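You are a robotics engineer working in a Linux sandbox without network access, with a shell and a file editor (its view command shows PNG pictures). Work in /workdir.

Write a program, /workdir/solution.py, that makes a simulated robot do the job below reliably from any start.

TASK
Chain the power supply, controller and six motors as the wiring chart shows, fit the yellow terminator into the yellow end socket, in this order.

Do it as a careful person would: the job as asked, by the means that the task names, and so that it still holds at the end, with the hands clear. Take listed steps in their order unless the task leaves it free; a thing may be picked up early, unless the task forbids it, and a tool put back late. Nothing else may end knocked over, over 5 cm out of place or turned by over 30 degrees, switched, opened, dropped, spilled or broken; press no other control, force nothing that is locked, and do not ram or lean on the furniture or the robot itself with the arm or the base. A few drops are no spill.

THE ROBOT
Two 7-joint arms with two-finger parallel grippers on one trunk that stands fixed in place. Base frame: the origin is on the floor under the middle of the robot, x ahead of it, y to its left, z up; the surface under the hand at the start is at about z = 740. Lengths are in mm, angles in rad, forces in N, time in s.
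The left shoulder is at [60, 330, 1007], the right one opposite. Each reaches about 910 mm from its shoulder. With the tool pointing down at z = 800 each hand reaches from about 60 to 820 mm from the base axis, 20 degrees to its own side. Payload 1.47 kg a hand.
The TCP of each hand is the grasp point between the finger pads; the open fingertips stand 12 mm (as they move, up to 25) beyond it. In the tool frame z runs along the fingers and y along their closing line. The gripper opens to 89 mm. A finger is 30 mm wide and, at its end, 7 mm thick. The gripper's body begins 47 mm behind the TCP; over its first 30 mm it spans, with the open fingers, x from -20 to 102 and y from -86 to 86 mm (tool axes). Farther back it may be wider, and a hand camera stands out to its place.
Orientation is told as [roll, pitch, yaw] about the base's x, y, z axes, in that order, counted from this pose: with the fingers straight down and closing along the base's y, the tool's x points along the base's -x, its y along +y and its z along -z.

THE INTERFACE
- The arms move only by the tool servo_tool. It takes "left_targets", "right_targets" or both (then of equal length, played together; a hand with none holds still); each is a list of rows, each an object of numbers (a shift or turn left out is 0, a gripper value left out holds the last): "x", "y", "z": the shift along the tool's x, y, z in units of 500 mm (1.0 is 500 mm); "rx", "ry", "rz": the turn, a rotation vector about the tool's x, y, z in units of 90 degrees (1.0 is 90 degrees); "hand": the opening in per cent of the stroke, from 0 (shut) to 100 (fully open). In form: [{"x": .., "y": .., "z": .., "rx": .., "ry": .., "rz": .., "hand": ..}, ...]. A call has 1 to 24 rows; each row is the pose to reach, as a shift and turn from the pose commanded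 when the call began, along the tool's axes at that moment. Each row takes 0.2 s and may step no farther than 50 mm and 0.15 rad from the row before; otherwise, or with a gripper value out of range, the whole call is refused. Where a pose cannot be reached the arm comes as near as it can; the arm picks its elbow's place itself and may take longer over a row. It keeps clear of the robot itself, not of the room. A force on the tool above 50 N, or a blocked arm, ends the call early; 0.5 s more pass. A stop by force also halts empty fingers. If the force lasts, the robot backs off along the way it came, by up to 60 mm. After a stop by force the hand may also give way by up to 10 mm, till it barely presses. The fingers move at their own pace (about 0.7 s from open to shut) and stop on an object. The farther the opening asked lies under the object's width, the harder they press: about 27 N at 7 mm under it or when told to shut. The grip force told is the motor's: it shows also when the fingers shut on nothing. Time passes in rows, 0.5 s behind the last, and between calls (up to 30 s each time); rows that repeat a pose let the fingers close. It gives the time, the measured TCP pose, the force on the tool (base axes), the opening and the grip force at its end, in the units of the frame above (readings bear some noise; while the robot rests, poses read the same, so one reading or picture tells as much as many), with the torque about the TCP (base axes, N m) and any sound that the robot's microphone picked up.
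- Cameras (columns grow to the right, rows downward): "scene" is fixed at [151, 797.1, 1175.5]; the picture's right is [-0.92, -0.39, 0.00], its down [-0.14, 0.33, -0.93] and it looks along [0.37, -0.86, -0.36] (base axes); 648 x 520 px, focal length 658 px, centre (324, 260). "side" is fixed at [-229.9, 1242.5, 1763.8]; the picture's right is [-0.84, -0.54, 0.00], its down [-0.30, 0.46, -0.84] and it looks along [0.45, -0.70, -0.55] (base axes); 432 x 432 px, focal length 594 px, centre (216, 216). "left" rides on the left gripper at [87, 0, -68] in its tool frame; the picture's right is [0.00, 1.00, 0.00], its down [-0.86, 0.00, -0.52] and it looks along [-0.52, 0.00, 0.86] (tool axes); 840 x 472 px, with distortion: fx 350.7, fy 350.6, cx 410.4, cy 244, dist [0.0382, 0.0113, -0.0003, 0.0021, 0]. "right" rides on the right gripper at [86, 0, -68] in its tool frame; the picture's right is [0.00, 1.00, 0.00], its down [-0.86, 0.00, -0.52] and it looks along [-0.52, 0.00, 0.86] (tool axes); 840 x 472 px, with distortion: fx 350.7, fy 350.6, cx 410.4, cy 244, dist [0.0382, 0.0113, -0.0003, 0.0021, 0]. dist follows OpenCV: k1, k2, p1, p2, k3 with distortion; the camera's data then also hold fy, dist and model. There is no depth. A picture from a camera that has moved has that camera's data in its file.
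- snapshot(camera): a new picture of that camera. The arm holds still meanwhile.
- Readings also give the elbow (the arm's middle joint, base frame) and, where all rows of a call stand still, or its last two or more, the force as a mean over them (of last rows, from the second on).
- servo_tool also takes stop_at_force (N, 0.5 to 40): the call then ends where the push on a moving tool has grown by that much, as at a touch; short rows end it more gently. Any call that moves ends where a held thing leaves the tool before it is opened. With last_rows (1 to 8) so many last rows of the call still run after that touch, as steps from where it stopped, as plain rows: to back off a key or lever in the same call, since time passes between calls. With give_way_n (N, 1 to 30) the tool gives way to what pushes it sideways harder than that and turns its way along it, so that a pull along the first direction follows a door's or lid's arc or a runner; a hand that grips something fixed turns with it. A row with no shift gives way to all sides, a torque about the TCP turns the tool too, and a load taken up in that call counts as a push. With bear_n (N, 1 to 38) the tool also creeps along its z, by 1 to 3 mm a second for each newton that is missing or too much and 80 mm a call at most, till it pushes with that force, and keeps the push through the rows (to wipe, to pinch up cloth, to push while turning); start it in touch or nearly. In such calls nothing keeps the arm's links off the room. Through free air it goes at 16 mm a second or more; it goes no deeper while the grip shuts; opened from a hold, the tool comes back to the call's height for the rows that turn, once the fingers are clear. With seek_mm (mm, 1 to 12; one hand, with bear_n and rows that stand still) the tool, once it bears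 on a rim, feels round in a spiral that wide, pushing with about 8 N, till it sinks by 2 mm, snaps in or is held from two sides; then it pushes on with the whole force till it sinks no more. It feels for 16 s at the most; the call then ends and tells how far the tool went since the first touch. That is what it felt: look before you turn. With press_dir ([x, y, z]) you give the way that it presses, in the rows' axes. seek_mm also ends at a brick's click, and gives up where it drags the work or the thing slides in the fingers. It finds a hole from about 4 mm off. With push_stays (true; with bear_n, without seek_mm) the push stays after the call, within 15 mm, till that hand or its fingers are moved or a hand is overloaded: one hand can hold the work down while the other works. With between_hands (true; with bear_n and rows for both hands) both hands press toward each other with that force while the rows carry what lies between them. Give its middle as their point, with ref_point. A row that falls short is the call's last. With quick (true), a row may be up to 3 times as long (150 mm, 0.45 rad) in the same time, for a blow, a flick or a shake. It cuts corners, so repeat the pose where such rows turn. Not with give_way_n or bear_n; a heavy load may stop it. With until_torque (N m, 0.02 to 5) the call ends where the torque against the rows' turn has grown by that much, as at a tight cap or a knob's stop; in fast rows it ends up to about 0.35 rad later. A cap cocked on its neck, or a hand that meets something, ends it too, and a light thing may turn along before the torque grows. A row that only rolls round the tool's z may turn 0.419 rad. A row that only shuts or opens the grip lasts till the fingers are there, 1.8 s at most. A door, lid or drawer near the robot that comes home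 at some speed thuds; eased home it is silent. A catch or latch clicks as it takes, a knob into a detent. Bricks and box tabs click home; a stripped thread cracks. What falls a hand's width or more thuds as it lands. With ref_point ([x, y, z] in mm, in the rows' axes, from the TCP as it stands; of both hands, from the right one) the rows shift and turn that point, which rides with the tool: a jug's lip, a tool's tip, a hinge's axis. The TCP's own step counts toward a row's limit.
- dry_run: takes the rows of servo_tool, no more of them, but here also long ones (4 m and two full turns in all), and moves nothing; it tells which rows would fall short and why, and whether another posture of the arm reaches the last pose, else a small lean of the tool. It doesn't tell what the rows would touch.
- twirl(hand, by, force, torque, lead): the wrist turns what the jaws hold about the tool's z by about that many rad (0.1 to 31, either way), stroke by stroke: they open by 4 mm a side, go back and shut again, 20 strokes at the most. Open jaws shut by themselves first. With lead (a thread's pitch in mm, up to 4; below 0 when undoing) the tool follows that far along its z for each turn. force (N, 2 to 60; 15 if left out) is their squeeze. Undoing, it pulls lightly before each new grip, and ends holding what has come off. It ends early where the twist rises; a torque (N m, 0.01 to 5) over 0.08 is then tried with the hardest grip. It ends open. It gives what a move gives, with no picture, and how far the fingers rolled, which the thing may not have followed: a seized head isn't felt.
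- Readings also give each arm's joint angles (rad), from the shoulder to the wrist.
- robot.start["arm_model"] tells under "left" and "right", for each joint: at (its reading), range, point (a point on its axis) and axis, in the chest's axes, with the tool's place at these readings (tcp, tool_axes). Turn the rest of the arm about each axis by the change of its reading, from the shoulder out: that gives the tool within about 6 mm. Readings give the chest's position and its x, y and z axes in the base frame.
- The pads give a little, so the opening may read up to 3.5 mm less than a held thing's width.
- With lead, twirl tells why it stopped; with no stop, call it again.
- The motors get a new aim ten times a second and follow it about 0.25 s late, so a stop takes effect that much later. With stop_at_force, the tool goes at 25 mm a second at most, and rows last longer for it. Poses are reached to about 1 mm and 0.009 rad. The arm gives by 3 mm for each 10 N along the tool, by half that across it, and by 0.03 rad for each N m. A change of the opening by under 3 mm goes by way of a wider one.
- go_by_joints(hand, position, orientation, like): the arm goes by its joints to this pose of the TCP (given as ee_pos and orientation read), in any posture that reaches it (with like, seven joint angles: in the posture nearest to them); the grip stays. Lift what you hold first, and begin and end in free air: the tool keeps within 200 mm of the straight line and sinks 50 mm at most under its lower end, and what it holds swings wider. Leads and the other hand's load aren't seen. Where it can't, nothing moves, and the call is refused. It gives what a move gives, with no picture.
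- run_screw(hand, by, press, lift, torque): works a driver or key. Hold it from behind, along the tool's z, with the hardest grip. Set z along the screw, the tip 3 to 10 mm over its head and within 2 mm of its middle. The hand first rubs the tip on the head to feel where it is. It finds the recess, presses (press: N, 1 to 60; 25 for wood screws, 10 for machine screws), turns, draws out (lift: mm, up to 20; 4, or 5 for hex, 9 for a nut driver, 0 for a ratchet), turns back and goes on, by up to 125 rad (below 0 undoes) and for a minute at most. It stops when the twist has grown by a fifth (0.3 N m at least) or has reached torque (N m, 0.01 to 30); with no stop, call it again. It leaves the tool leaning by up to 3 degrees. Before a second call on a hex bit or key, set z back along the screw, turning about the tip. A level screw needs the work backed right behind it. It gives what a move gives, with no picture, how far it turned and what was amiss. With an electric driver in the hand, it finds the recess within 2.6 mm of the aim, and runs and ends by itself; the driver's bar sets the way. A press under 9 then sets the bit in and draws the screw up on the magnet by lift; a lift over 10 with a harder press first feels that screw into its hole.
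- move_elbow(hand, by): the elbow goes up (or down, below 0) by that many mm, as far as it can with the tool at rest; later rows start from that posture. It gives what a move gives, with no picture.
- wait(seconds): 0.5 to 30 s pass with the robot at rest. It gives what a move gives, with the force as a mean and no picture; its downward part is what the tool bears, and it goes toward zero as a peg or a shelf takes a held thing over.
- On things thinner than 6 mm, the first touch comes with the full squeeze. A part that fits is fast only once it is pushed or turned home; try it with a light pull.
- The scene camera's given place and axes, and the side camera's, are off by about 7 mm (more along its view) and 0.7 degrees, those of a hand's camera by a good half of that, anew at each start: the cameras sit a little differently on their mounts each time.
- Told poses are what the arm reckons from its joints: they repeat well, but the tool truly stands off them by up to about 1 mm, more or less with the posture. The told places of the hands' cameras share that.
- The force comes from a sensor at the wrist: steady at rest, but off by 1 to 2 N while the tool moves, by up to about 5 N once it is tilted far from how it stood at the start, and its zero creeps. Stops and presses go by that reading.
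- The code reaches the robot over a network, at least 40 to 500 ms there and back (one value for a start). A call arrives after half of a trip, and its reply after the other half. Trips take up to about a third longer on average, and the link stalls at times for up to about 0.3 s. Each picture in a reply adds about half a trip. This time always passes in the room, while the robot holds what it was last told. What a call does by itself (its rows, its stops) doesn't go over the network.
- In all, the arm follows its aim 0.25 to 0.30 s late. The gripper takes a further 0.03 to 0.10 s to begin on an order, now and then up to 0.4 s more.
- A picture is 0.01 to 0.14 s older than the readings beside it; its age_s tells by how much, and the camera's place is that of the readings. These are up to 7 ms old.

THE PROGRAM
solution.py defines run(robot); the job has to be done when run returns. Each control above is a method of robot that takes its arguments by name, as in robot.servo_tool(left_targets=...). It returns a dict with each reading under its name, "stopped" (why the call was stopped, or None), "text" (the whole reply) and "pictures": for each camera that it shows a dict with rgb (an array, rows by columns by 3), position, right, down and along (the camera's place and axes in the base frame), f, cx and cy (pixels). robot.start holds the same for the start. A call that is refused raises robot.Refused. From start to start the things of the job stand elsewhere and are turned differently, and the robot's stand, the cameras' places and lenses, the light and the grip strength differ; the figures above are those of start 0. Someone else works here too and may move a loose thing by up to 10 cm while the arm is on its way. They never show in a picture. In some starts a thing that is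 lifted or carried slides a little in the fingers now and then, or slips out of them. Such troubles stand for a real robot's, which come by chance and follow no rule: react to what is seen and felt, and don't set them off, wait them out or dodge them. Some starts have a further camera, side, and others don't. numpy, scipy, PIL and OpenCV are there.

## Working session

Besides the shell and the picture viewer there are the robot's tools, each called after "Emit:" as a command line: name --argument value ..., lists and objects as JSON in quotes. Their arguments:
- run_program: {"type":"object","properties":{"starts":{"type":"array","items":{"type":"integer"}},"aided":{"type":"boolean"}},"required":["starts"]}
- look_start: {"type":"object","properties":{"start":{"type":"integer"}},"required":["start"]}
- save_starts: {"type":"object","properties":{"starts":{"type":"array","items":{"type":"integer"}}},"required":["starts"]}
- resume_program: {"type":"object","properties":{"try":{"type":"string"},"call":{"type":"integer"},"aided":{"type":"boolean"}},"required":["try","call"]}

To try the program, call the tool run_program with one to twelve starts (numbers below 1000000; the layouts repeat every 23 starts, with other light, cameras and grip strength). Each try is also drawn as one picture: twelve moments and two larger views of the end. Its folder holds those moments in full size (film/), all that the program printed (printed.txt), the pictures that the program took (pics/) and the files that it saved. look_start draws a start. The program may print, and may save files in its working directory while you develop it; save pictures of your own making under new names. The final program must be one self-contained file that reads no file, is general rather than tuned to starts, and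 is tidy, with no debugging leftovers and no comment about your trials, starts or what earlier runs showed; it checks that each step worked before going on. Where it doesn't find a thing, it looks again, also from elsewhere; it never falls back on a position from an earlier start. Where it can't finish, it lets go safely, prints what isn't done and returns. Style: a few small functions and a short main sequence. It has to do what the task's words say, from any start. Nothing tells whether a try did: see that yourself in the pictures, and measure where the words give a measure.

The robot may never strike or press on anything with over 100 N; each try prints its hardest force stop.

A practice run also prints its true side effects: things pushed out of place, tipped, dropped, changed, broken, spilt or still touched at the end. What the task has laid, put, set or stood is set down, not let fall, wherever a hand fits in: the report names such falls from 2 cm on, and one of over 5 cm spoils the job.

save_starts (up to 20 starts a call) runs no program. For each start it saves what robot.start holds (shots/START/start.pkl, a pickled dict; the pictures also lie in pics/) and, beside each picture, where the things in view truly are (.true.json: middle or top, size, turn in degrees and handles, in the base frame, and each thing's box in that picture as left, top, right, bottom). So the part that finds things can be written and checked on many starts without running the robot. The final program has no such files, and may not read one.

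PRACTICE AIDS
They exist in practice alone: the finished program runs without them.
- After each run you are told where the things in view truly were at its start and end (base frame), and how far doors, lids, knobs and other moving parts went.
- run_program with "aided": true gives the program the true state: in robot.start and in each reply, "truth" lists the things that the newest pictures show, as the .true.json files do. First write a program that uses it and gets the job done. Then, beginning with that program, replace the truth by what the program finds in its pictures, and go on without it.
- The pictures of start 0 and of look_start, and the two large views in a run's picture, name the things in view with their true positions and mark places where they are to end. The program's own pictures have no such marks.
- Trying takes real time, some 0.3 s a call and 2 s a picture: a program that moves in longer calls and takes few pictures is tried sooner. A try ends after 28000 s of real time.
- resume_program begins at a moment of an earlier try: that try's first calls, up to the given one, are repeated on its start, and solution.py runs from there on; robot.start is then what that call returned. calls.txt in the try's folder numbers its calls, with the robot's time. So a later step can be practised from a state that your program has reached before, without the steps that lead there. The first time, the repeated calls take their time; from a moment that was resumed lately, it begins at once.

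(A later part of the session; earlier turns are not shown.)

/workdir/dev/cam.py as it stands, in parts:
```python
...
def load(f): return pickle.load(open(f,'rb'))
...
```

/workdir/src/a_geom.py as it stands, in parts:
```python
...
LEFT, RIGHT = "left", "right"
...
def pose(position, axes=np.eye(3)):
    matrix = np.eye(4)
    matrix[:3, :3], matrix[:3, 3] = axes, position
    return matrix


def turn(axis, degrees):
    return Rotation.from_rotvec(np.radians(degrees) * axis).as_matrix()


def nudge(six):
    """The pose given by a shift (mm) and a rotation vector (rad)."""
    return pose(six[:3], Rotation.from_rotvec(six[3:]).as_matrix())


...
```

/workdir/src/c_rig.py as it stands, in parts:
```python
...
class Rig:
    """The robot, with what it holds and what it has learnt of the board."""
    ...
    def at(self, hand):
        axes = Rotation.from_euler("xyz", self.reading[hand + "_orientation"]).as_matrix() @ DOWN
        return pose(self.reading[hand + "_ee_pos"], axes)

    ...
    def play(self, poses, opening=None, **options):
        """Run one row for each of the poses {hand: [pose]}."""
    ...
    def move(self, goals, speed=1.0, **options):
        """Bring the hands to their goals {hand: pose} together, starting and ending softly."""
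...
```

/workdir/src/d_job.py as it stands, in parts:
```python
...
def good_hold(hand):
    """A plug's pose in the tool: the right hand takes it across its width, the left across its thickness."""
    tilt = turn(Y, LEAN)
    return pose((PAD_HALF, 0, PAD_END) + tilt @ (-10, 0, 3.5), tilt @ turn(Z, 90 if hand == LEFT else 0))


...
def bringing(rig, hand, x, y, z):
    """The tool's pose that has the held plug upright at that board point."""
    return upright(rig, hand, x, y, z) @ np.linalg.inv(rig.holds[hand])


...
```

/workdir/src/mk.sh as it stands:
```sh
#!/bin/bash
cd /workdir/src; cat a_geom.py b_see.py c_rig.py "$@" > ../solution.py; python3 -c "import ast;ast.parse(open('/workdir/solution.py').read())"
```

View /workdir/start0/pics/000_scene.png

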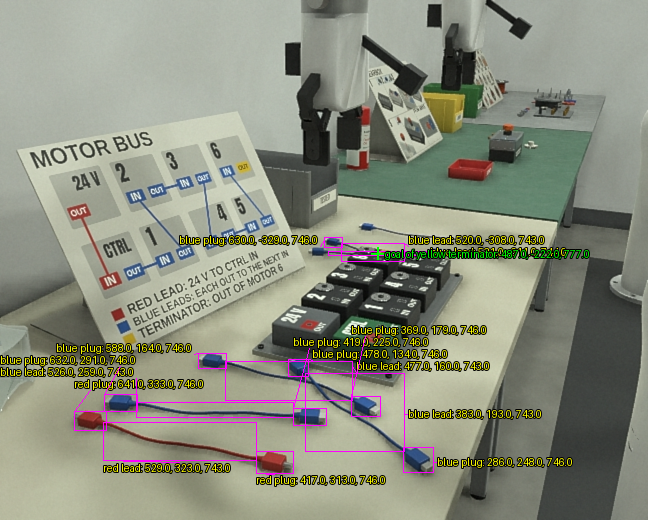

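```bash
cd /workdir/runs; ls 011_start0 011_start0/film; sed -n 60,70p 011_start0/calls.txt | cut -c1-300; grep -n -A14 "plug_in right red" 011_start19/log.txt | cut -c1-250 | head -30; grep -n -A22 "plug_in right red" 011_start17/log.txt | cut -c1-250 | head -30
```

```text
011_start0:
000l.pkl
001l.pkl
002l.pkl
003l.pkl
004r.pkl
005r.pkl
006r.pkl
007l.pkl
008l.pkl
009r.pkl
010l.pkl
011r.pkl
012l.pkl
013r.pkl
014l.pkl
015r.pkl
016l.pkl
017r.pkl
018l.pkl
calls.txt
film
film.png
log.txt
pics
printed.txt
solution.py

011_start0/film:
00_0s.png
01_14s.png
02_38s.png
03_55s.png
04_67s.png
05_82s.png
06_99s.png
07_111s.png
08_126s.png
09_149s.png
10_182s.png
11_199s.png
60 123.9 s snapshot
61 125.5 s servo_tool
62 128.9 s servo_tool
63 129.9 s servo_tool
64 132.1 s servo_tool
65 137.0 s servo_tool
66 139.2 s servo_tool
67 140.3 s servo_tool
68 142.5 s servo_tool
69 144.1 s servo_tool
70 148.5 s servo_tool
77:>> plug_in right red 24V OUT #59
78-   pic 015r
79-held right off [0.2 0.1 0.7] rot [ 0.1  6.6 -0.1] red at [486.5 218.1 830.5] yaw -0 tilt 3 match [100.  97.] | err [-0.5  3.1  1.5] yaw 179.0 tilt 3
80-  #61 t148 servo r [487. 217. 829.] w15.9 F[-0. -0. -0.] q[0.7 0.7 0.2 1.7 1.  0.4 1.5]  
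81-  #62 t152 servo r [487. 216. 815.] w15.9 F[-0. -0. -0.] q[0.6 0.7 0.2 1.7 1.1 0.4 1.4] stopped in row 4 (right hand): it sank and bears again, or is held from two sides; the commanded pose is now the measured one ['heard: snap']
82-SEEK right [-0.4 -0.8 -1. ] 4s heard: snap
83-  #63 t153 servo r [487. 217. 815.] w26.1 F[-0. -0. -0.] q[0.6 0.7 0.2 1.7 1.1 0.4 1.4]  
84-  #64 t156 servo r [488. 156. 881.] w26.1 F[-0. -0. -0.] q[0.6 0.5 0.2 1.9 1.  0.5 1.4]  
85-  #65 t161 servo r [ 399. -400. 1082.] w26.1 F[-0. -0. -0.] q[ 0.2 -0.5 -0.3  2.1 -0.1  1.5 -0.1]  
86-  #66 t164 servo l [348. 231. 851.] w0.0 F[0. 1. 0.] q[-0.  -0.6  0.2  3.  -1.8  0.  -1.1] stopped in row 10 (left hand): the held thing left the tool; the commanded pose is now the measured one 
87-SETBACK the plug slipped out of the left hand
88->> withdraw #66
89-  #67 t166 servo l [348. 231. 851.] w21.9 F[0. 0. 0.] q[-0.  -0.6  0.2  3.  -1.8  0.  -1.1]  
90-  #68 t168 servo l [298. 230. 913.] w21.9 F[0. 0. 0.] q[-0.5 -1.2  0.6  3.  -2.1 -0.8 -0.6]  
91-  #69 t170 servo l [ 298.  230. 1000.] w21.9 F[-0.  0. -0.] q[-0.6 -1.2  0.5  2.7 -2.4 -0.9 -0.5]  
80:>> plug_in right red 24V OUT #62
81-   pic 015r
82-held right off [0.3 0.4 1.6] rot [0.  7.4 0.1] red at [685.7  67.4 830. ] yaw -0 tilt 4 match [100.  97.] | err [-0.3  1.4  1. ] yaw 180.0 tilt 2
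83-  #64 t146 servo r [688.  65. 830.] w15.9 F[ 2. -1.  0.] q[ 0.7  1.  -0.6  1.1  1.4  1.1  1.3]  
84-  #65 t150 servo r [687.  64. 815.] w15.9 F[ 2. -1.  0.] q[ 0.7  1.1 -0.5  1.1  1.4  1.2  1.3] stopped in row 4 (right hand): it sank and bears again, or is held from two sides; the commanded pose is now the measured one ['heard: snap']
85-SEEK right [-0.9 -0.4 -1.9] 4s heard: snap
86-  #66 t151 servo r [687.  64. 815.] w26.0 F[ 2. -1.  0.] q[ 0.7  1.1 -0.5  1.1  1.4  1.2  1.3]  
87-  #67 t153 servo r [690.   2. 879.] w26.0 F[ 2. -1.  0.] q[ 0.6  0.9 -0.6  1.2  1.3  1.3  1.2]  
88-  #68 t158 servo r [ 400. -400. 1080.] w26.0 F[0. 0. 0.] q[ 0.8 -0.7 -0.7  2.1 -0.4  1.6  0.2]  
89-  #69 t161 servo l [552.  82. 851.] w12.0 F[ 0. -0.  1.] q[-0.1  0.3  0.6  2.2 -1.7  0.4 -1.2]  
90->> plug_in left red CTRL IN #69
91-   pic 016l
92-held left off [ 0.4 -1.3 -1. ] rot [7.3 0.1 0.1] red at [566.5  81.8 831.7] yaw -0 tilt 0 match [97. 96.] | err [-0.5  0.8  2.7] yaw 180.0 tilt 5
93-  #71 t163 servo l [582.  82. 828.] w12.0 F[-0.  0.  0.] q[-0.   0.4  0.5  2.1 -1.8  0.5 -1.1]  
94-  #72 t166 servo l [581.  82. 814.] w12.0 F[1. 0. 1.] q[-0.   0.5  0.5  2.1 -1.9  0.5 -1. ] stopped in row 4 (left hand): it sank and bears again, or is held from two sides; the commanded pose is now the measured one ['heard: snap']
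95-SEEK left [-1.1 -0.2 -0.8] 4s heard: snap
96-  #73 t167 servo l [581.  82. 814.] w18.8 F[0. 0. 1.] q[-0.   0.5  0.5  2.1 -1.9  0.5 -1. ]  
97-  #74 t170 servo l [519.  81. 878.] w18.8 F[0. 0. 1.] q[-0.   0.1  0.6  2.4 -1.6  0.4 -1.2]  
98-  #75 t173 servo l [ 547.  113. 1005.] w18.8 F[-0.  0.  0.] q[-0.1  0.2  0.6  1.7 -0.1  1.3 -2.3]  
99->> connect blue 1 IN CTRL OUT #76
100->> pick_up blue #76
101-  #77 t177 servo l [ 473.  256. 1042.] w88.8 F[0. 0. 0.] q[-0.3 -0.2  0.4  2.   0.1  1.3 -1.3] r [ 497. -396. 1078.] w88.8 F[ 0. -0. -0.] q[ 1.  -0.4 -0.9  2.  -0.4  1.3  0.1]  
102-  #78 t181 servo l [ 400.  400. 1080.] w88.8 F[-1. -0.  1.] q[-0.7 -0.5  0.4  2.1  0.2  1.5 -0.4] r [ 595. -392. 1075.] w88.8 F[ 0. -0. -1.] q[ 1.2 -0.  -1.3  1.8 -0.   1.1 -0.1]  
```

```bash
cd /workdir/runs; grep -n -A200 "connect blue 1 IN" 011_start17/log.txt | cut -c1-230 | head -90
```

```text
99:>> connect blue 1 IN CTRL OUT #76
100->> pick_up blue #76
101-  #77 t177 servo l [ 473.  256. 1042.] w88.8 F[0. 0. 0.] q[-0.3 -0.2  0.4  2.   0.1  1.3 -1.3] r [ 497. -396. 1078.] w88.8 F[ 0. -0. -0.] q[ 1.  -0.4 -0.9  2.  -0.4  1.3  0.1]  
102-  #78 t181 servo l [ 400.  400. 1080.] w88.8 F[-1. -0.  1.] q[-0.7 -0.5  0.4  2.1  0.2  1.5 -0.4] r [ 595. -392. 1075.] w88.8 F[ 0. -0. -1.] q[ 1.2 -0.  -1.3  1.8 -0.   1.1 -0.1]  
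103-   pic 017r
104-   awk 0.0 [-203.7 -350.4  -39. ]
105-   awk 0.0 [-175.5 -434.5  -39. ]
106-   awk 1.1 [ -76.9 -399.8  -39. ]
107-   awk 0.8 [  19.5 -391.7  -39. ]
108-   awk 0.7 [  46.8 -468.3  -39. ]
109-  #80 t184 servo l [ 400.  400. 1080.] w88.8 F[ 0. -0.  0.] q[-0.7 -0.5  0.4  2.1  0.2  1.5 -0.4] r [ 482. -267.  971.] w88.8 F[0. 0. 0.] q[ 1.1 -0.2 -0.9  2.2 -0.2  1.1  0.6]  
110-  #81 t186 servo r [ 453. -260.  835.] w50.0 F[0. 0. 0.] q[ 1.1 -0.  -1.   2.5 -0.   0.7  0.5]  
111-   pic 018r
112-close moved [-0.2 -3.9 -0.1] blue at [ 481.6 -270.9  746. ] yaw 79 tilt 89 match [85. 95.] | err [-128.4   48.1    0. ] yaw -79.0 tilt 90
113-  #83 t188 servo r [ 482. -270.  788.] w28.1 F[0. 0. 0.] q[ 1.1  0.3 -0.9  2.4  0.4  0.6  0. ]  
114-  #84 t189 servo r [ 482. -271.  770.] w28.1 F[0. 0. 0.] q[ 1.   0.3 -0.8  2.4  0.5  0.6 -0. ]  
115-  #85 t190 servo r [ 482. -271.  771.] w12.0 F[-0.  0.  0.] q[ 1.   0.3 -0.8  2.4  0.5  0.6 -0. ]  
116-SETBACK the right fingers shut to 12.0 mm, which is not a plug
117->> withdraw #85
118-  #86 t192 servo l [ 400.  400. 1080.] w88.8 F[-0. -0.  0.] q[-0.7 -0.5  0.4  2.1  0.2  1.5 -0.4]  
119-  #87 t193 servo l [ 400.  400. 1080.] w60.0 F[0. 0. 0.] q[-0.7 -0.5  0.4  2.1  0.2  1.5 -0.4]  
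120-  #88 t194 servo r [ 482. -271.  771.] w22.0 F[ 0.  0. -0.] q[ 1.   0.3 -0.8  2.4  0.5  0.6 -0. ]  
121-  #89 t196 servo r [ 481. -271.  850.] w22.0 F[ 0.  0. -0.] q[ 1.2  0.1 -1.   2.4  0.1  0.7  0.3]  
122-  #90 t198 servo r [ 480. -272. 1001.] w22.0 F[ 0.  0. -0.] q[ 1.1 -0.3 -0.9  2.1 -0.2  1.2  0.5]  
123-  #91 t200 servo r [ 400. -400. 1079.] w60.0 F[ 0.  0. -0.] q[ 0.9 -0.7 -0.8  2.1 -0.5  1.6  0.3]  
124:>> connect blue 1 IN CTRL OUT #91
125->> pick_up blue #91
126-  #92 t203 servo l [ 400.  400. 1080.] w88.8 F[ 0. -0.  0.] q[-0.7 -0.5  0.4  2.1  0.2  1.5 -0.4] r [ 595. -392. 1077.] w88.8 F[ 0.  0. -1.] q[ 1.5 -0.3 -1.5  1.8 -0.4  1.1  0.1]  
127-   pic 019r
128-   awk 2.0 [-204.1 -351.   -39. ]
129-   awk 0.0 [-175.5 -434.3  -39. ]
130-   awk 1.1 [ -77.  -399.6  -39. ]
131-   awk 0.7 [  19.4 -391.2  -39. ]
132-   awk 0.7 [  46.8 -468.1  -39. ]
133-  #94 t205 servo l [ 400.  400. 1080.] w88.8 F[ 0. -0.  0.] q[-0.7 -0.5  0.4  2.1  0.2  1.5 -0.4] r [ 509. -351.  970.] w88.8 F[ 0.  0. -0.] q[ 1.4 -0.3 -1.3  2.1 -0.3  1.1  0.3]  
134-  #95 t207 servo r [ 480. -350.  835.] w50.0 F[ 0.  0. -0.] q[ 1.7 -0.3 -1.8  2.4 -0.4  0.7  0.3]  
135-   pic 020r
136-close moved [ 0.1 -1.1 -0. ] blue at [ 509.5 -353.1  746. ] yaw 86 tilt 90 match [100.  96.] | err [-100.5  -34.1    0. ] yaw -79.0 tilt 90
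137-  #97 t209 servo r [ 510. -353.  790.] w28.1 F[ 0.  0. -0.] q[ 2.1 -0.5 -2.1  2.3 -0.6  0.7  0.5]  
138-  #98 t210 servo r [ 510. -353.  771.] w28.1 F[ 0.  0. -0.] q[ 2.1 -0.5 -2.2  2.3 -0.7  0.7  0.5]  
139-  #99 t212 servo r [ 510. -353.  771.] w15.9 F[0. 0. 0.] q[ 2.1 -0.5 -2.2  2.3 -0.7  0.7  0.5]  
140->> hang_lead right #99
141-  #100 t216 servo r [ 509. -352.  986.] w15.9 F[ 0.  0. -0.] q[ 1.3 -0.3 -1.2  2.1 -0.3  1.2  0.3]  
142-  #101 t220 servo r [ 505. -354.  986.] w15.9 F[ 0.  0. -0.] q[ 1.5 -0.7 -1.3  2.  -0.6  1.3 -1.1]  
143-  #102 t224 servo r [504. -95. 985.] w15.9 F[-0.  0. -0.] q[ 2.4 -0.5 -1.7  1.8 -0.5  1.3 -0.7]  
144->> take_hanging left blue #102
145-  #103 t229 servo l [507. 165. 915.] w60.0 F[-0.  0.  0.] q[-0.3  0.1  0.6  2.1 -0.1  1.  -1.2]  
146-  #104 t234 servo l [425.  36. 857.] w60.0 F[0. 0. 1.] q[ 0.   0.   0.8  2.5 -1.2  0.5 -1.3]  
147-  #105 t235 servo l [443. -35. 808.] w60.0 F[0. 0. 0.] q[ 0.1  0.4  0.8  2.2 -1.5  0.7 -1.1]  
148-   pic 021l
149-   pic 022r
150-hang off [ 0.1  4.3 -0.1] blue at [506.  -30.  774.9] yaw -5 tilt 4 match [98. 94.] | err [ -40.  -179.    28.9] yaw -81.0 tilt 90
151-  #108 t237 servo l [464. -27. 797.] w36.0 F[-0. -0.  1.] q[ 0.1  0.5  0.7  2.2 -1.7  0.6 -1. ]  
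152-  #109 t238 servo l [494. -28. 797.] w36.0 F[0. 0. 1.] q[ 0.1  0.5  0.7  2.1 -1.7  0.6 -1.1]  
153-  #110 t240 servo l [494. -28. 797.] w12.0 F[0. 0. 1.] q[ 0.1  0.5  0.7  2.1 -1.7  0.6 -1.1]  
154-   pic 023l
155-held left off [ 0.6 -0.2  0.1] rot [-1.1 -0.   0.2] blue at [506.  -29.8 774.4] yaw -5 tilt 5 match [97. 96.] | err [ -40.  -178.8   28.4] yaw -81.0 tilt 90
156->> put_down right #111
157-  #112 t242 servo l [494. -35. 798.] w12.0 F[0. 0. 0.] q[ 0.1  0.6  0.7  2.1 -1.5  0.7 -1.2] r [ 505. -165.  905.] w15.9 F[ 1. -1.  0.] q[ 1.9 -0.8 -1.6  2.3 -0.5  0.8 -1. ]  
158-  #113 t244 servo l [495. -36. 798.] w12.0 F[0. 0. 0.] q[ 0.1  0.6  0.7  2.1 -1.5  0.7 -1.2] r [ 506. -174.  783.] w15.9 F[ 1. -1.  0.] q[ 2.1 -0.9 -1.9  2.3 -0.7  0.5 -1. ]  
159-  #114 t245 servo r [ 506. -174.  783.] w40.0 F[ 1. -1.  0.] q[ 2.1 -0.9 -1.9  2.3 -0.7  0.5 -1. ]  
160-  #115 t248 servo r [ 506. -244.  926.] w40.0 F[ 1. -1.  0.] q[ 1.6 -0.9 -1.5  2.2 -0.5  1.  -1.2]  
161->> hang_lead left #115
162-  #116 t251 servo l [495. -35. 945.] w12.0 F[-0.  0.  0.] q[-0.1  0.2  0.9  2.1 -1.   0.7 -1.7]  
163-  #117 t254 servo l [455. -35. 945.] w12.0 F[ 0. -0.  0.] q[-0.2  0.4  1.1  1.8 -0.4  1.2 -2.1]  
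164->> take_hanging right blue #117
165-  #118 t258 servo r [ 506. -240.  920.] w60.0 F[ 0.  0. -0.] q[ 1.3 -0.1 -1.1  2.3 -0.1  0.9  0.3]  
166-  #119 t263 servo r [ 505. -235.  915.] w60.0 F[ 1. -0.  0.] q[ 1.3 -0.  -1.2  2.2  0.4  0.9  1.4]  
167-  #120 t265 servo r [ 506. -187.  858.] w60.0 F[ 1. -1. -0.] q[ 1.1  0.3 -1.1  2.2  1.1  1.1  0.9]  
168-  #121 t266 servo r [505. -96. 807.] w60.0 F[ 1. -1. -0.] q[ 1.1  0.5 -0.9  2.2  1.3  1.   0.9]  
169-   pic 024r
170-   pic 025l
171-hang off [-29.9 -41.    5. ] blue at [476.7 -74.8 780. ] yaw 1 tilt 6 match [72. 92.] | err [ -69.3 -223.8   34. ] yaw -81.0 tilt 90
172-  #124 t268 servo r [ 478. -114.  804.] w36.0 F[ 1. -0.  0.] q[ 1.2  0.4 -0.9  2.3  1.2  0.9  1. ]  
173-  #125 t270 servo r [477. -85. 803.] w36.0 F[ 1. -1.  0.] q[ 1.2  0.4 -0.9  2.2  1.2  0.9  1. ]  
174-  #126 t271 servo r [478. -85. 803.] w20.0 F[ 1. -1.  0.] q[ 1.2  0.4 -0.9  2.2  1.2  0.9  1. ]  
175-SETBACK the right fingers shut to 20.0 mm, which is not a plug
176->> withdraw #126
177-  #127 t272 servo r [478. -85. 803.] w21.6 F[ 1. -1.  0.] q[ 1.2  0.4 -0.9  2.2  1.2  0.9  1. ]  
178-  #128 t275 servo r [ 481. -124.  873.] w21.6 F[ 1. -1. -0.] q[ 1.3  0.2 -1.1  2.3  0.9  0.9  1.2]  
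179-  #129 t276 servo r [ 481. -124.  873.] w21.6 F[ 1. -1.  0.] q[ 1.3  0.2 -1.1  2.3  0.9  0.9  1.2]  
180-  #130 t281 servo r [ 399. -400. 1080.] w59.6 F[ 0.  0. -0.] q[ 1.1 -0.8 -0.8  2.1 -0.6  1.7  0.4]  
181:>> connect blue 1 IN CTRL OUT #130
182->> hang_lead left #130
183-  #131 t282 servo l [456. -35. 945.] w12.0 F[-0.  0. -0.] q[-0.2  0.4  1.1  1.8 -0.4  1.2 -2.1]  
184-  #132 t283 servo l [457. -34. 946.] w12.0 F[ 0. -0. -0.] q[-0.2  0.4  1.1  1.8 -0.4  1.2 -2.1]  
185->> take_hanging right blue #132
186-  #133 t288 servo r [ 505. -236.  915.] w59.6 F[ 1. -0.  0.] q[ 1.3  0.  -1.2  2.2  0.4  0.9  1.4]  
187-  #134 t290 servo r [ 505. -186.  858.] w59.6 F[ 1. -1.  0.] q[ 1.1  0.3 -1.1  2.2  1.1  1.1  0.9]  
188-  #135 t292 servo r [506. -97. 807.] w59.6 F[ 1. -1. -0.] q[ 1.1  0.5 -0.9  2.2  1.3  1.   0.9]  
```

```bash
cd /workdir/dev; cat mont.py; python3 - <<'E'
import pickle,cv2
for n in ['018r','024r','025l']:
    d=pickle.load(open('/workdir/runs/011_start17/%s.pkl'%n,'rb'))
    cv2.imwrite('/workdir/v/%s.png'%n,d['pic']['rgb'][...,::-1])
E
python3 mont.py out 2 1 /workdir/v/018r.png /workdir/v/024r.png /workdir/v/025l.png /workdir/runs/011_start0/film/08_126s.png
```

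```text
import sys,pickle,cv2,numpy as np,glob,os
# mont.py out cols scale files...
out,cols,sc=sys.argv[1],int(sys.argv[2]),float(sys.argv[3])
ims=[]
for f in sys.argv[4:]:
    crop=None
    if ':' in f: f,c=f.split(':'); crop=list(map(int,c.split(',')))
    if f.endswith('.pkl'): im=pickle.load(open(f,'rb'))['pic']['rgb'][...,::-1]
    else: im=cv2.imread(f)
    if crop: im=im[crop[1]:crop[3],crop[0]:crop[2]]
    im=cv2.resize(np.ascontiguousarray(im),None,fx=sc,fy=sc,interpolation=cv2.INTER_AREA if sc<1 else cv2.INTER_CUBIC)
    cv2.putText(im,os.path.basename(f)[:-4],(4,16),0,0.55,(255,0,255),2); ims.append(im)
H=max(i.shape[0] for i in ims); W=max(i.shape[1] for i in ims)
R=(len(ims)+cols-1)//cols
o=np.zeros((R*H,cols*W,3),np.uint8)
for k,i in enumerate(ims): o[k//cols*H:k//cols*H+i.shape[0],k%cols*W:k%cols*W+i.shape[1]]=i
cv2.imwrite('/workdir/v/'+out+'.png',o)
```

View /workdir/v/out.png

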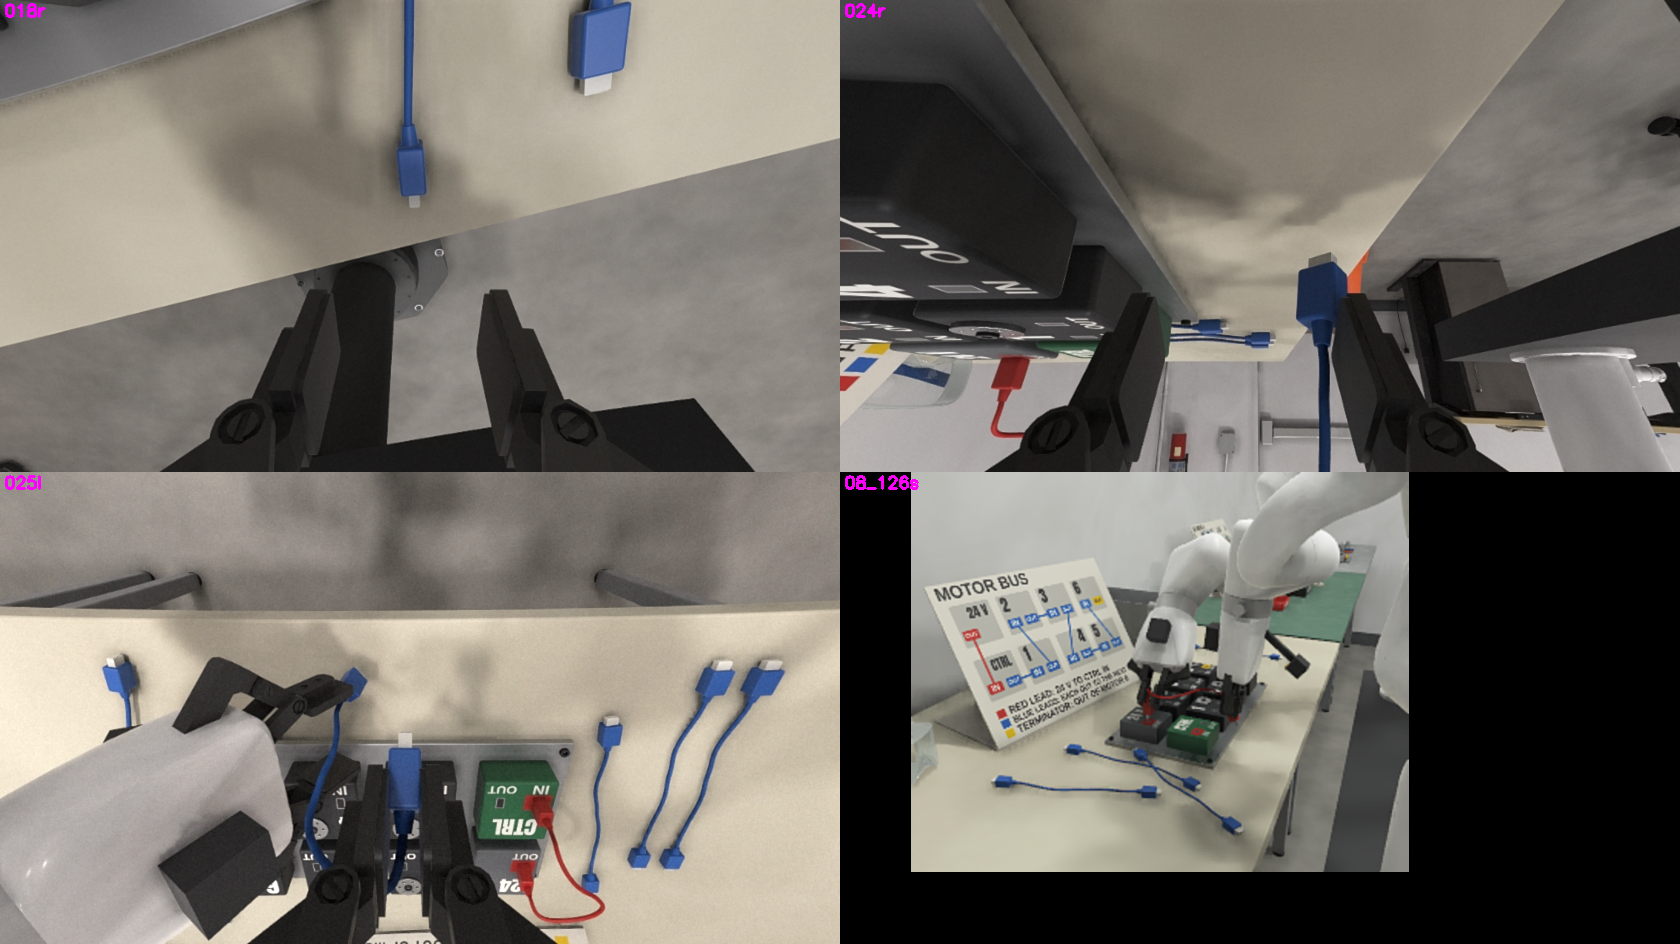

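```bash
cd /workdir/src; cat > e9.py <<'E'

def run(robot):
    rig = Rig(robot)
    rig.board = pose((487.4, 82.4, 785), turn(Z, -0.24))
    def snap(tag):
        for cam in ('left', 'scene'):
            r = robot.snapshot(camera=cam)
            cv2.imwrite('%s_%s.png' % (tag, cam), r['pictures'][cam]['rgb'][..., ::-1])
        print(tag, r['left_opening'], r['left_contact_force'], r['left_gripper_force'])
    snap('a')
    rig.holds[LEFT] = good_hold(LEFT)
    path = rig.path(LEFT, bringing(rig, LEFT, -120, 0, 35))
    for k in range(1, 5):
        try: rig.play({LEFT: [path((k - 1 + j / 3) / 4) for j in (1, 2, 3)]})
        except Setback as e: print(e)
        print(rig.reading['stopped'])
        snap('b%d' % k)
E
./mk.sh d_job.py e9.py
```

```text
(no output)
```

Emit:
resume_program --try "011_start0" --call 65

```text
start 0: the program crashed; ended at 137 s after 2 calls; force stops 0; side effects: bus power a is still touched; picture: runs/012_start0/film.png
truly, at the start (base frame, mm): red lead middle [529.0, 323.0, 743.0]; red plug middle [417.0, 313.0, 746.0], turned -85.0 degrees; red plug middle [641.0, 333.0, 746.0], turned -85.0 degrees; blue lead middle [383.0, 193.0, 743.0]; blue plug middle [286.0, 248.0, 746.0], turned -120.0 degrees; blue plug middle [478.0, 134.0, 746.0], turned -124.0 degrees; blue lead middle [526.0, 259.0, 743.0]; blue plug middle [419.0, 225.0, 746.0], turned -73.0 degrees; blue plug middle [632.0, 291.0, 746.0], turned -73.0 degrees; blue lead middle [477.0, 160.0, 743.0]; blue plug middle [369.0, 179.0, 746.0], turned -110.0 degrees; blue plug middle [588.0, 164.0, 746.0], turned -82.0 degrees; blue lead middle [520.0, -308.0, 743.0]; blue plug middle [411.0, -285.0, 746.0], turned -100.0 degrees; blue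 plug middle [630.0, -329.0, 746.0], turned -97.0 degrees; blue lead middle [531.0, -311.0, 744.0]
truly, at the end (base frame, mm): red lead middle [428.0, 83.0, 836.0]; red plug middle [344.0, 58.0, 813.0], turned 180.0 degrees; red plug middle [487.0, 81.0, 793.0], turned -179.0 degrees; blue lead middle [383.0, 193.0, 743.0]; blue plug middle [286.0, 248.0, 746.0], turned -120.0 degrees; blue plug middle [478.0, 134.0, 746.0], turned -124.0 degrees; blue lead middle [526.0, 259.0, 743.0]; blue plug middle [419.0, 225.0, 746.0], turned -73.0 degrees; blue plug middle [632.0, 291.0, 746.0], turned -73.0 degrees; blue lead middle [477.0, 160.0, 743.0]; blue plug middle [369.0, 179.0, 746.0], turned -110.0 degrees; blue plug middle [588.0, 164.0, 746.0], turned -82.0 degrees; blue lead middle [520.0, -308.0, 743.0]; blue plug middle [411.0, -285.0, 746.0], turned -100.0 degrees; blue plug middle [630.0, -329.0, 746.0], turned -97.0 degrees; blue lead middle [531.0, -311.0, 744.0]
Traceback (most recent call last):
  File "solution.py", line 712, in run
    snap('a')
    ~~~~^^^^^
  File "solution.py", line 711, in snap
    print(tag, r['left_opening'], r['left_contact_force'], r['left_gripper_force'])
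               ~^^^^^^^^^^^^^^^^
KeyError: 'left_opening'
```

```bash
cd /workdir/src; sed -i "s/print(tag, r\['left_opening'\].*/r = rig.reading; print(tag, r['left_opening'], r['left_contact_force'], r['left_gripper_force'])/" e9.py; ./mk.sh d_job.py e9.py
```

```text
(no output)
```

Emit:
resume_program --try "011_start0" --call 65

```text
start 0: the program ran to its end; ended at 143 s after 14 calls; force stops 0; side effects: bus power a is still touched; picture: runs/013_start0/film.png
truly, at the start (base frame, mm): red lead middle [529.0, 323.0, 743.0]; red plug middle [417.0, 313.0, 746.0], turned -85.0 degrees; red plug middle [641.0, 333.0, 746.0], turned -85.0 degrees; blue lead middle [383.0, 193.0, 743.0]; blue plug middle [286.0, 248.0, 746.0], turned -120.0 degrees; blue plug middle [478.0, 134.0, 746.0], turned -124.0 degrees; blue lead middle [526.0, 259.0, 743.0]; blue plug middle [419.0, 225.0, 746.0], turned -73.0 degrees; blue plug middle [632.0, 291.0, 746.0], turned -73.0 degrees; blue lead middle [477.0, 160.0, 743.0]; blue plug middle [369.0, 179.0, 746.0], turned -110.0 degrees; blue plug middle [588.0, 164.0, 746.0], turned -82.0 degrees; blue lead middle [520.0, -308.0, 743.0]; blue plug middle [411.0, -285.0, 746.0], turned -100.0 degrees; blue plug middle [630.0, -329.0, 746.0], turned -97.0 degrees; blue lead middle [531.0, -311.0, 744.0]
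truly, at the end (base frame, mm): red lead middle [433.0, 94.0, 852.0]; red plug middle [367.0, 83.0, 828.0], turned -180.0 degrees; red plug middle [487.0, 81.0, 793.0], turned -179.0 degrees; blue lead middle [383.0, 193.0, 743.0]; blue plug middle [286.0, 248.0, 746.0], turned -120.0 degrees; blue plug middle [478.0, 134.0, 746.0], turned -124.0 degrees; blue lead middle [526.0, 259.0, 743.0]; blue plug middle [419.0, 225.0, 746.0], turned -73.0 degrees; blue plug middle [632.0, 291.0, 746.0], turned -73.0 degrees; blue lead middle [477.0, 160.0, 743.0]; blue plug middle [369.0, 179.0, 746.0], turned -110.0 degrees; blue plug middle [588.0, 164.0, 746.0], turned -82.0 degrees; blue lead middle [520.0, -308.0, 743.0]; blue plug middle [411.0, -285.0, 746.0], turned -100.0 degrees; blue plug middle [630.0, -329.0, 746.0], turned -97.0 degrees; blue lead middle [531.0, -311.0, 744.0]
a 12.0 [-0.2, 0.0, 0.3] 26.6
None
b1 12.0 [-0.2, 0.0, 0.1] 26.9
None
b2 12.0 [-0.1, 0.2, 0.3] 26.6
None
b3 12.0 [0.0, -0.1, 0.3] 27.4
None
b4 12.0 [-0.5, -0.5, 0.7] 26.3
```

```bash
cd /workdir/dev; R=/workdir/runs/013_start0; python3 mont.py out 3 1 $R/a_left.png:150,120,700,472 $R/b2_left.png:150,120,700,472 $R/b4_left.png:150,120,700,472 $R/a_scene.png:100,120,650,472 $R/b2_scene.png:100,120,650,472 $R/b4_scene.png:100,120,650,472
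```

```text
(no output)
```

View /workdir/v/out.png

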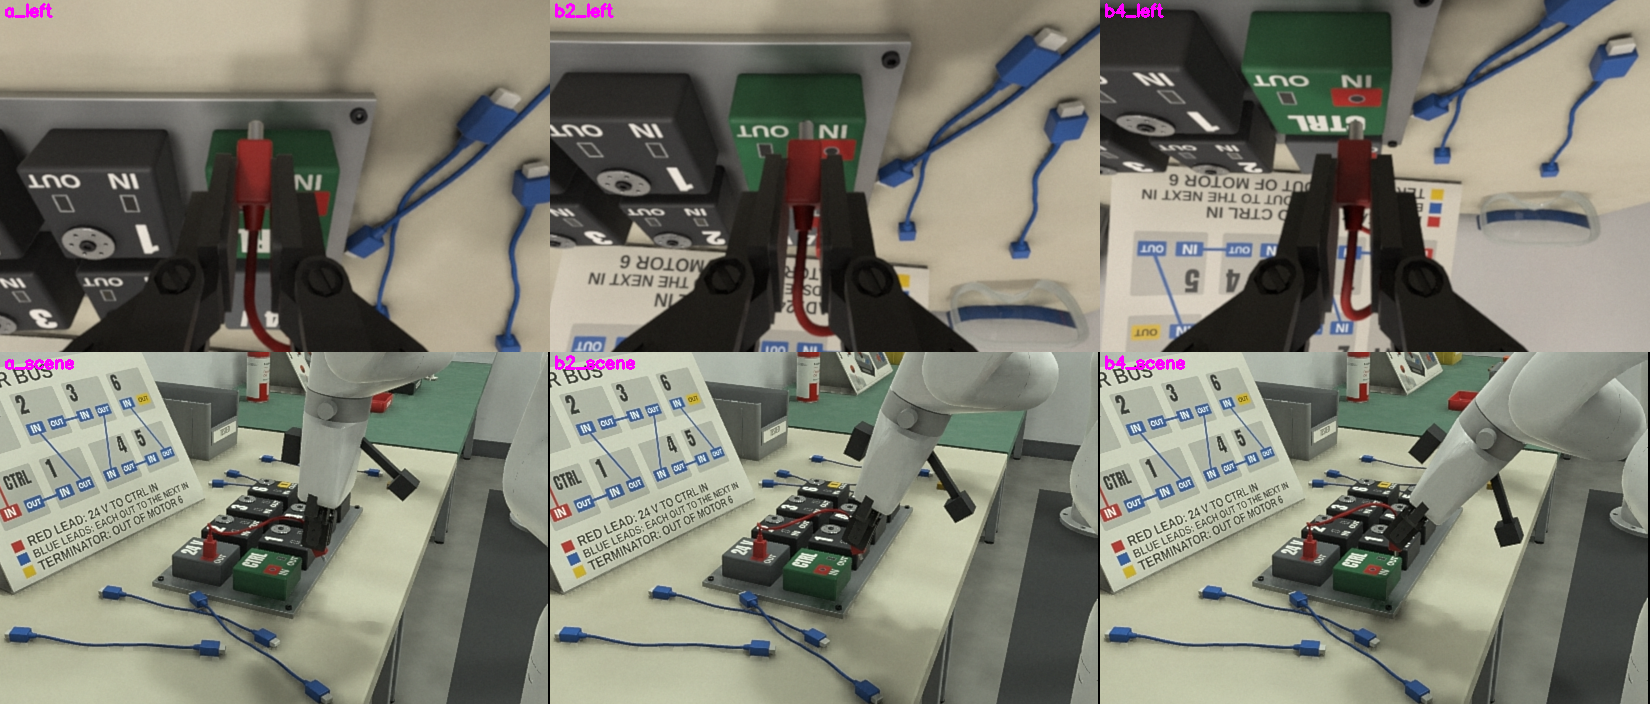

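```bash
cd /workdir/src; cat > e9.py <<'E'

def run(robot):
    rig = Rig(robot)
    rig.board = pose((487.4, 82.4, 785), turn(Z, -0.24))
    def snap(tag):
        for cam in ('left', 'scene'):
            r = robot.snapshot(camera=cam)
            cv2.imwrite('%s_%s.png' % (tag, cam), r['pictures'][cam]['rgb'][..., ::-1])
        r = rig.reading; print(tag, r['left_opening'], r['left_contact_force'], r['left_gripper_force'], r['left_joint angles'])
    rig.holds[LEFT] = good_hold(LEFT) @ nudge(np.array([0.6, 0.7, 0.9, np.radians(4.9), 0, 0]))
    home = rig.at(LEFT)
    for k in range(3):
        try:
            rig.move({LEFT: bringing(rig, LEFT, -120, 0, 35)})
            print(rig.reading['text'])
            snap('b%d' % k)
            rig.move({LEFT: home})
        except Setback as e:
            print(e, rig.reading['text']); snap('c'); break
E
./mk.sh d_job.py e9.py
```

```text
(no output)
```

Emit:
resume_program --try "011_start0" --call 65

```text
start 0: the program ran to its end; ended at 152 s after 12 calls; force stops 0; side effects: bus power a is still touched; picture: runs/014_start0/film.png
truly, at the start (base frame, mm): red lead middle [529.0, 323.0, 743.0]; red plug middle [417.0, 313.0, 746.0], turned -85.0 degrees; red plug middle [641.0, 333.0, 746.0], turned -85.0 degrees; blue lead middle [383.0, 193.0, 743.0]; blue plug middle [286.0, 248.0, 746.0], turned -120.0 degrees; blue plug middle [478.0, 134.0, 746.0], turned -124.0 degrees; blue lead middle [526.0, 259.0, 743.0]; blue plug middle [419.0, 225.0, 746.0], turned -73.0 degrees; blue plug middle [632.0, 291.0, 746.0], turned -73.0 degrees; blue lead middle [477.0, 160.0, 743.0]; blue plug middle [369.0, 179.0, 746.0], turned -110.0 degrees; blue plug middle [588.0, 164.0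, 746.0], turned -82.0 degrees; blue lead middle [520.0, -308.0, 743.0]; blue plug middle [411.0, -285.0, 746.0], turned -100.0 degrees; blue plug middle [630.0, -329.0, 746.0], turned -97.0 degrees; blue lead middle [531.0, -311.0, 744.0]
truly, at the end (base frame, mm): red lead middle [427.0, 82.0, 835.0]; red plug middle [345.0, 57.0, 814.0], turned -180.0 degrees; red plug middle [487.0, 81.0, 793.0], turned -179.0 degrees; blue lead middle [383.0, 193.0, 743.0]; blue plug middle [286.0, 248.0, 746.0], turned -120.0 degrees; blue plug middle [478.0, 134.0, 746.0], turned -124.0 degrees; blue lead middle [526.0, 259.0, 743.0]; blue plug middle [419.0, 225.0, 746.0], turned -73.0 degrees; blue plug middle [632.0, 291.0, 746.0], turned -73.0 degrees; blue lead middle [477.0, 160.0, 743.0]; blue plug middle [369.0, 179.0, 746.0], turned -110.0 degrees; blue plug middle [588.0, 164.0, 746.0], turned -82.0 degrees; blue lead middle [520.0, -308.0, 743.0]; blue plug middle [411.0, -285.0, 746.0], turned -100.0 degrees; blue plug middle [630.0, -329.0, 746.0], turned -97.0 degrees; blue lead middle [531.0, -311.0, 744.0]
ntact_force: [-0.2, 0.2, 0.3]
left_moment: [-0.01, 0.01, -0.04]
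left_opening: 12.0
left_gripper_force: 26.9
left_joint angles: [-0.302, -0.674, 1.447, 2.892, 0.389, 0.059, -2.314]
left_elbow: [-93.9, 227.2, 1240.1]
right_ee_pos: [399.5, -400.1, 1079.9]
right_orientation: [-0.004, 0.002, -3.142]
right_contact_force: [0.4, 0.1, -0.2]
right_moment: [-0.01, 0.06, 0.0]
right_opening: 26.0
right_gripper_force: 0.0
right_joint angles: [0.642, -0.585, -0.62, 2.133, -0.323, 1.506, 0.127]
right_elbow: [-23.1, -430.0, 1274.9]
left joints allow a turn about the tool's z of: [1.92, -0.175]
chest position: [-0.1, 0.0, 1006.9]
chest axes: [[1.0, 0.0, 0.0001], [0.0, 1.0, 0.0], [-0.0001, 0.0, 1.0]]
b0 12.0 [-0.2, 0.2, 0.3] 26.9 [-0.302, -0.674, 1.447, 2.892, 0.389, 0.059, -2.314]
time_s: 144.4
left_ee_pos: [351.5, 82.5, 852.4]
left_orientation: [0.002, -0.7, -0.007]
left_contact_force: [-0.1, -0.2, 0.5]
left_moment: [0.02, 0.04, 0.0]
left_opening: 12.0
left_gripper_force: 27.0
left_joint angles: [-0.297, -0.675, 1.445, 2.894, 0.391, 0.059, -2.321]
left_elbow: [-95.0, 227.9, 1239.9]
right_ee_pos: [399.6, -400.1, 1079.9]
right_orientation: [-0.004, 0.002, -3.142]
right_contact_force: [0.4, 0.0, -0.3]
right_moment: [-0.01, 0.06, 0.0]
right_opening: 26.0
right_gripper_force: 0.1
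right_joint angles: [0.642, -0.585, -0.62, 2.133, -0.323, 1.506, 0.127]
right_elbow: [-23.1, -430.0, 1274.9]
left joints allow a turn about the tool's z of: [1.92, -0.175]
chest position: [-0.0, 0.0, 1006.9]
chest axes: [[1.0, 0.0, 0.0], [0.0, 1.0, 0.0], [0.0, 0.0, 1.0]]
b1 12.0 [-0.1, -0.2, 0.5] 27.0 [-0.297, -0.675, 1.445, 2.894, 0.391, 0.059, -2.321]
time_s: 149.3
left_ee_pos: [351.1, 82.1, 852.4]
left_orientation: [0.0, -0.7, -0.007]
left_contact_force: [-0.3, -0.1, 0.4]
left_moment: [0.01, 0.01, -0.01]
left_opening: 12.0
left_gripper_force: 27.1
left_joint angles: [-0.295, -0.674, 1.44, 2.896, 0.38, 0.059, -2.313]
left_elbow: [-95.0, 229.2, 1240.0]
right_ee_pos: [399.6, -400.2, 1079.8]
right_orientation: [-0.004, 0.002, -3.142]
right_contact_force: [0.6, 0.3, -0.2]
right_moment: [-0.05, 0.09, 0.0]
right_opening: 26.0
right_gripper_force: 0.1
right_joint angles: [0.642, -0.585, -0.62, 2.133, -0.323, 1.506, 0.127]
right_elbow: [-23.1, -430.0, 1274.9]
left joints allow a turn about the tool's z of: [1.92, -0.175]
chest position: [-0.0, -0.1, 1006.9]
chest axes: [[1.0, 0.0, 0.0], [0.0, 1.0, 0.0001], [0.0, -0.0001, 1.0]]
b2 12.0 [-0.3, -0.1, 0.4] 27.1 [-0.295, -0.674, 1.44, 2.896, 0.38, 0.059, -2.313]
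```

```bash
cd /workdir/dev; ls; python3 - <<'E'
import pickle,numpy as np
s=pickle.load(open('/workdir/shots/0/start.pkl','rb'))
m=s['arm_model']
for h in m:
    print(h)
    if isinstance(m[h],dict):
        for k,v in m[h].items():
            if k=='joints':
                for j in v: print('  ',j)
            else: print('  ',k,v)
E
grep -h "out of reach" /workdir/runs/011_*/log.txt | sed 's/.*\[\"/"/' | cut -c1-420 | sort | uniq -c | sort -rn | head
```

```text
base.py
cam.py
e1.py
e2.py
e3.py
e4.py
e5.py
e6.py
mont.py
left
   at [0.48311, -0.02409, 0.0857, 1.90747, 0.00227, 1.25873, -2.57296]
   range [[-3.05433, 3.05433], [-2.02458, 2.05949], [-3.05433, 3.05433], [-0.05236, 3.15905], [-3.05433, 3.05433], [-1.65806, 3.10669], [-3.05433, 3.05433]]
   point [[60.0, 330.0, 0.0], [60.0, 330.0, 0.0], [53.7, 333.3, 292.9], [98.0, 305.0, 294.2], [392.6, 116.7, 262.6], [392.6, 116.7, 262.6], [456.7, 75.8, 165.5]]
   axis [[0.0, 0.0, -1.0], [0.4646, 0.8855, 0.0], [0.0214, -0.0112, -0.9997], [0.5387, 0.8425, 0.0021], [-0.802, 0.512, 0.3076], [0.5381, 0.8429, -0.0001], [0.0006, -0.0003, 1.0]]
   slides [False, False, False, False, False, False, False]
   tcp [456.6, 75.8, 15.7]
   tool_axes [[-1.0, -0.0004, 0.0006], [-0.0004, 1.0, 0.0003], [-0.0006, 0.0003, -1.0]]
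right
   at [1.03585, -0.6833, -0.72187, 2.17032, -0.43145, 1.52542, -2.68309]
   range [[-3.05433, 3.05433], [-2.02458, 2.05949], [-3.05433, 3.05433], [-0.05236, 3.15905], [-3.05433, 3.05433], [-1.65806, 3.10669], [-3.05433, 3.05433]]
   point [[60.0, -330.0, 0.0], [60.0, -330.0, 0.0], [-34.3, -489.2, 227.2], [11.1, -480.5, 252.1], [335.2, -356.8, 306.6], [335.2, -356.8, 306.6], [403.3, -323.2, 209.5]]
   axis [[0.0, 0.0, 1.0], [-0.8603, 0.5097, 0.0], [-0.3218, -0.5432, 0.7755], [-0.3846, 0.8234, 0.4172], [0.8959, 0.4419, -0.0464], [-0.4424, 0.8968, -0.0006], [-0.0006, -0.001, -1.0]]
   slides [False, False, False, False, False, False, False]
   tcp [403.2, -323.4, 59.7]
   tool_axes [[-1.0, 0.0003, 0.0006], [0.0003, 1.0, -0.001], [-0.0006, -0.001, -1.0]]
     16 SETBACK a move was cut short: out of reach
      4 "left hand out of reach, approached as far as the arm can: row 1 (row 1: the arm would meet the robot's body; short by 4.0 mm and 0.017 rad)"]
      2 "right hand out of reach, approached as far as the arm can: row 3 (row 3: the arm would meet the robot's body; short by 27.0 mm and 0.0 rad)"]
      1 "right hand out of reach, approached as far as the arm can: row 2 (row 2: the arm would meet the robot's body; short by 7.0 mm and 0.0 rad)"]
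      1 "right hand out of reach, approached as far as the arm can: row 2 (row 2: the arm would meet the robot's body; short by 5.0 mm and 0.0 rad)"]
      1 "right hand out of reach, approached as far as the arm can: row 2 (row 2: the arm would meet the robot's body; short by 4.0 mm and 0.0 rad)"]
      1 "right hand out of reach, approached as far as the arm can: row 2 (row 2: the arm would meet the robot's body; short by 16.0 mm and 0.0 rad)"]
      1 "left hand out of reach, approached as far as the arm can: row 6 (row 6: the arm would meet the robot's body; short by 7.0 mm and 0.017 rad)"]
      1   #96 t225 servo r [ 350.  220. 1075.] w15.9 F[ 0. -0. -1.] q[1.  0.4 0.1 1.2 0.  1.4 2.6]  ['right hand out of reach, approached as far as the arm can: row 1 (row 1: the arm would meet the other arm; short by 6.0 mm and 0.017 rad)']
      1   #92 t220 servo r [ 350.  220. 1075.] w15.9 F[ 0.  0. -0.] q[1.  0.4 0.1 1.2 0.  1.4 2.6]  ['right hand out of reach, approached as far as the arm can: row 1 (row 1: the arm would meet the other arm; short by 6.0 mm and 0.017 rad)']
```

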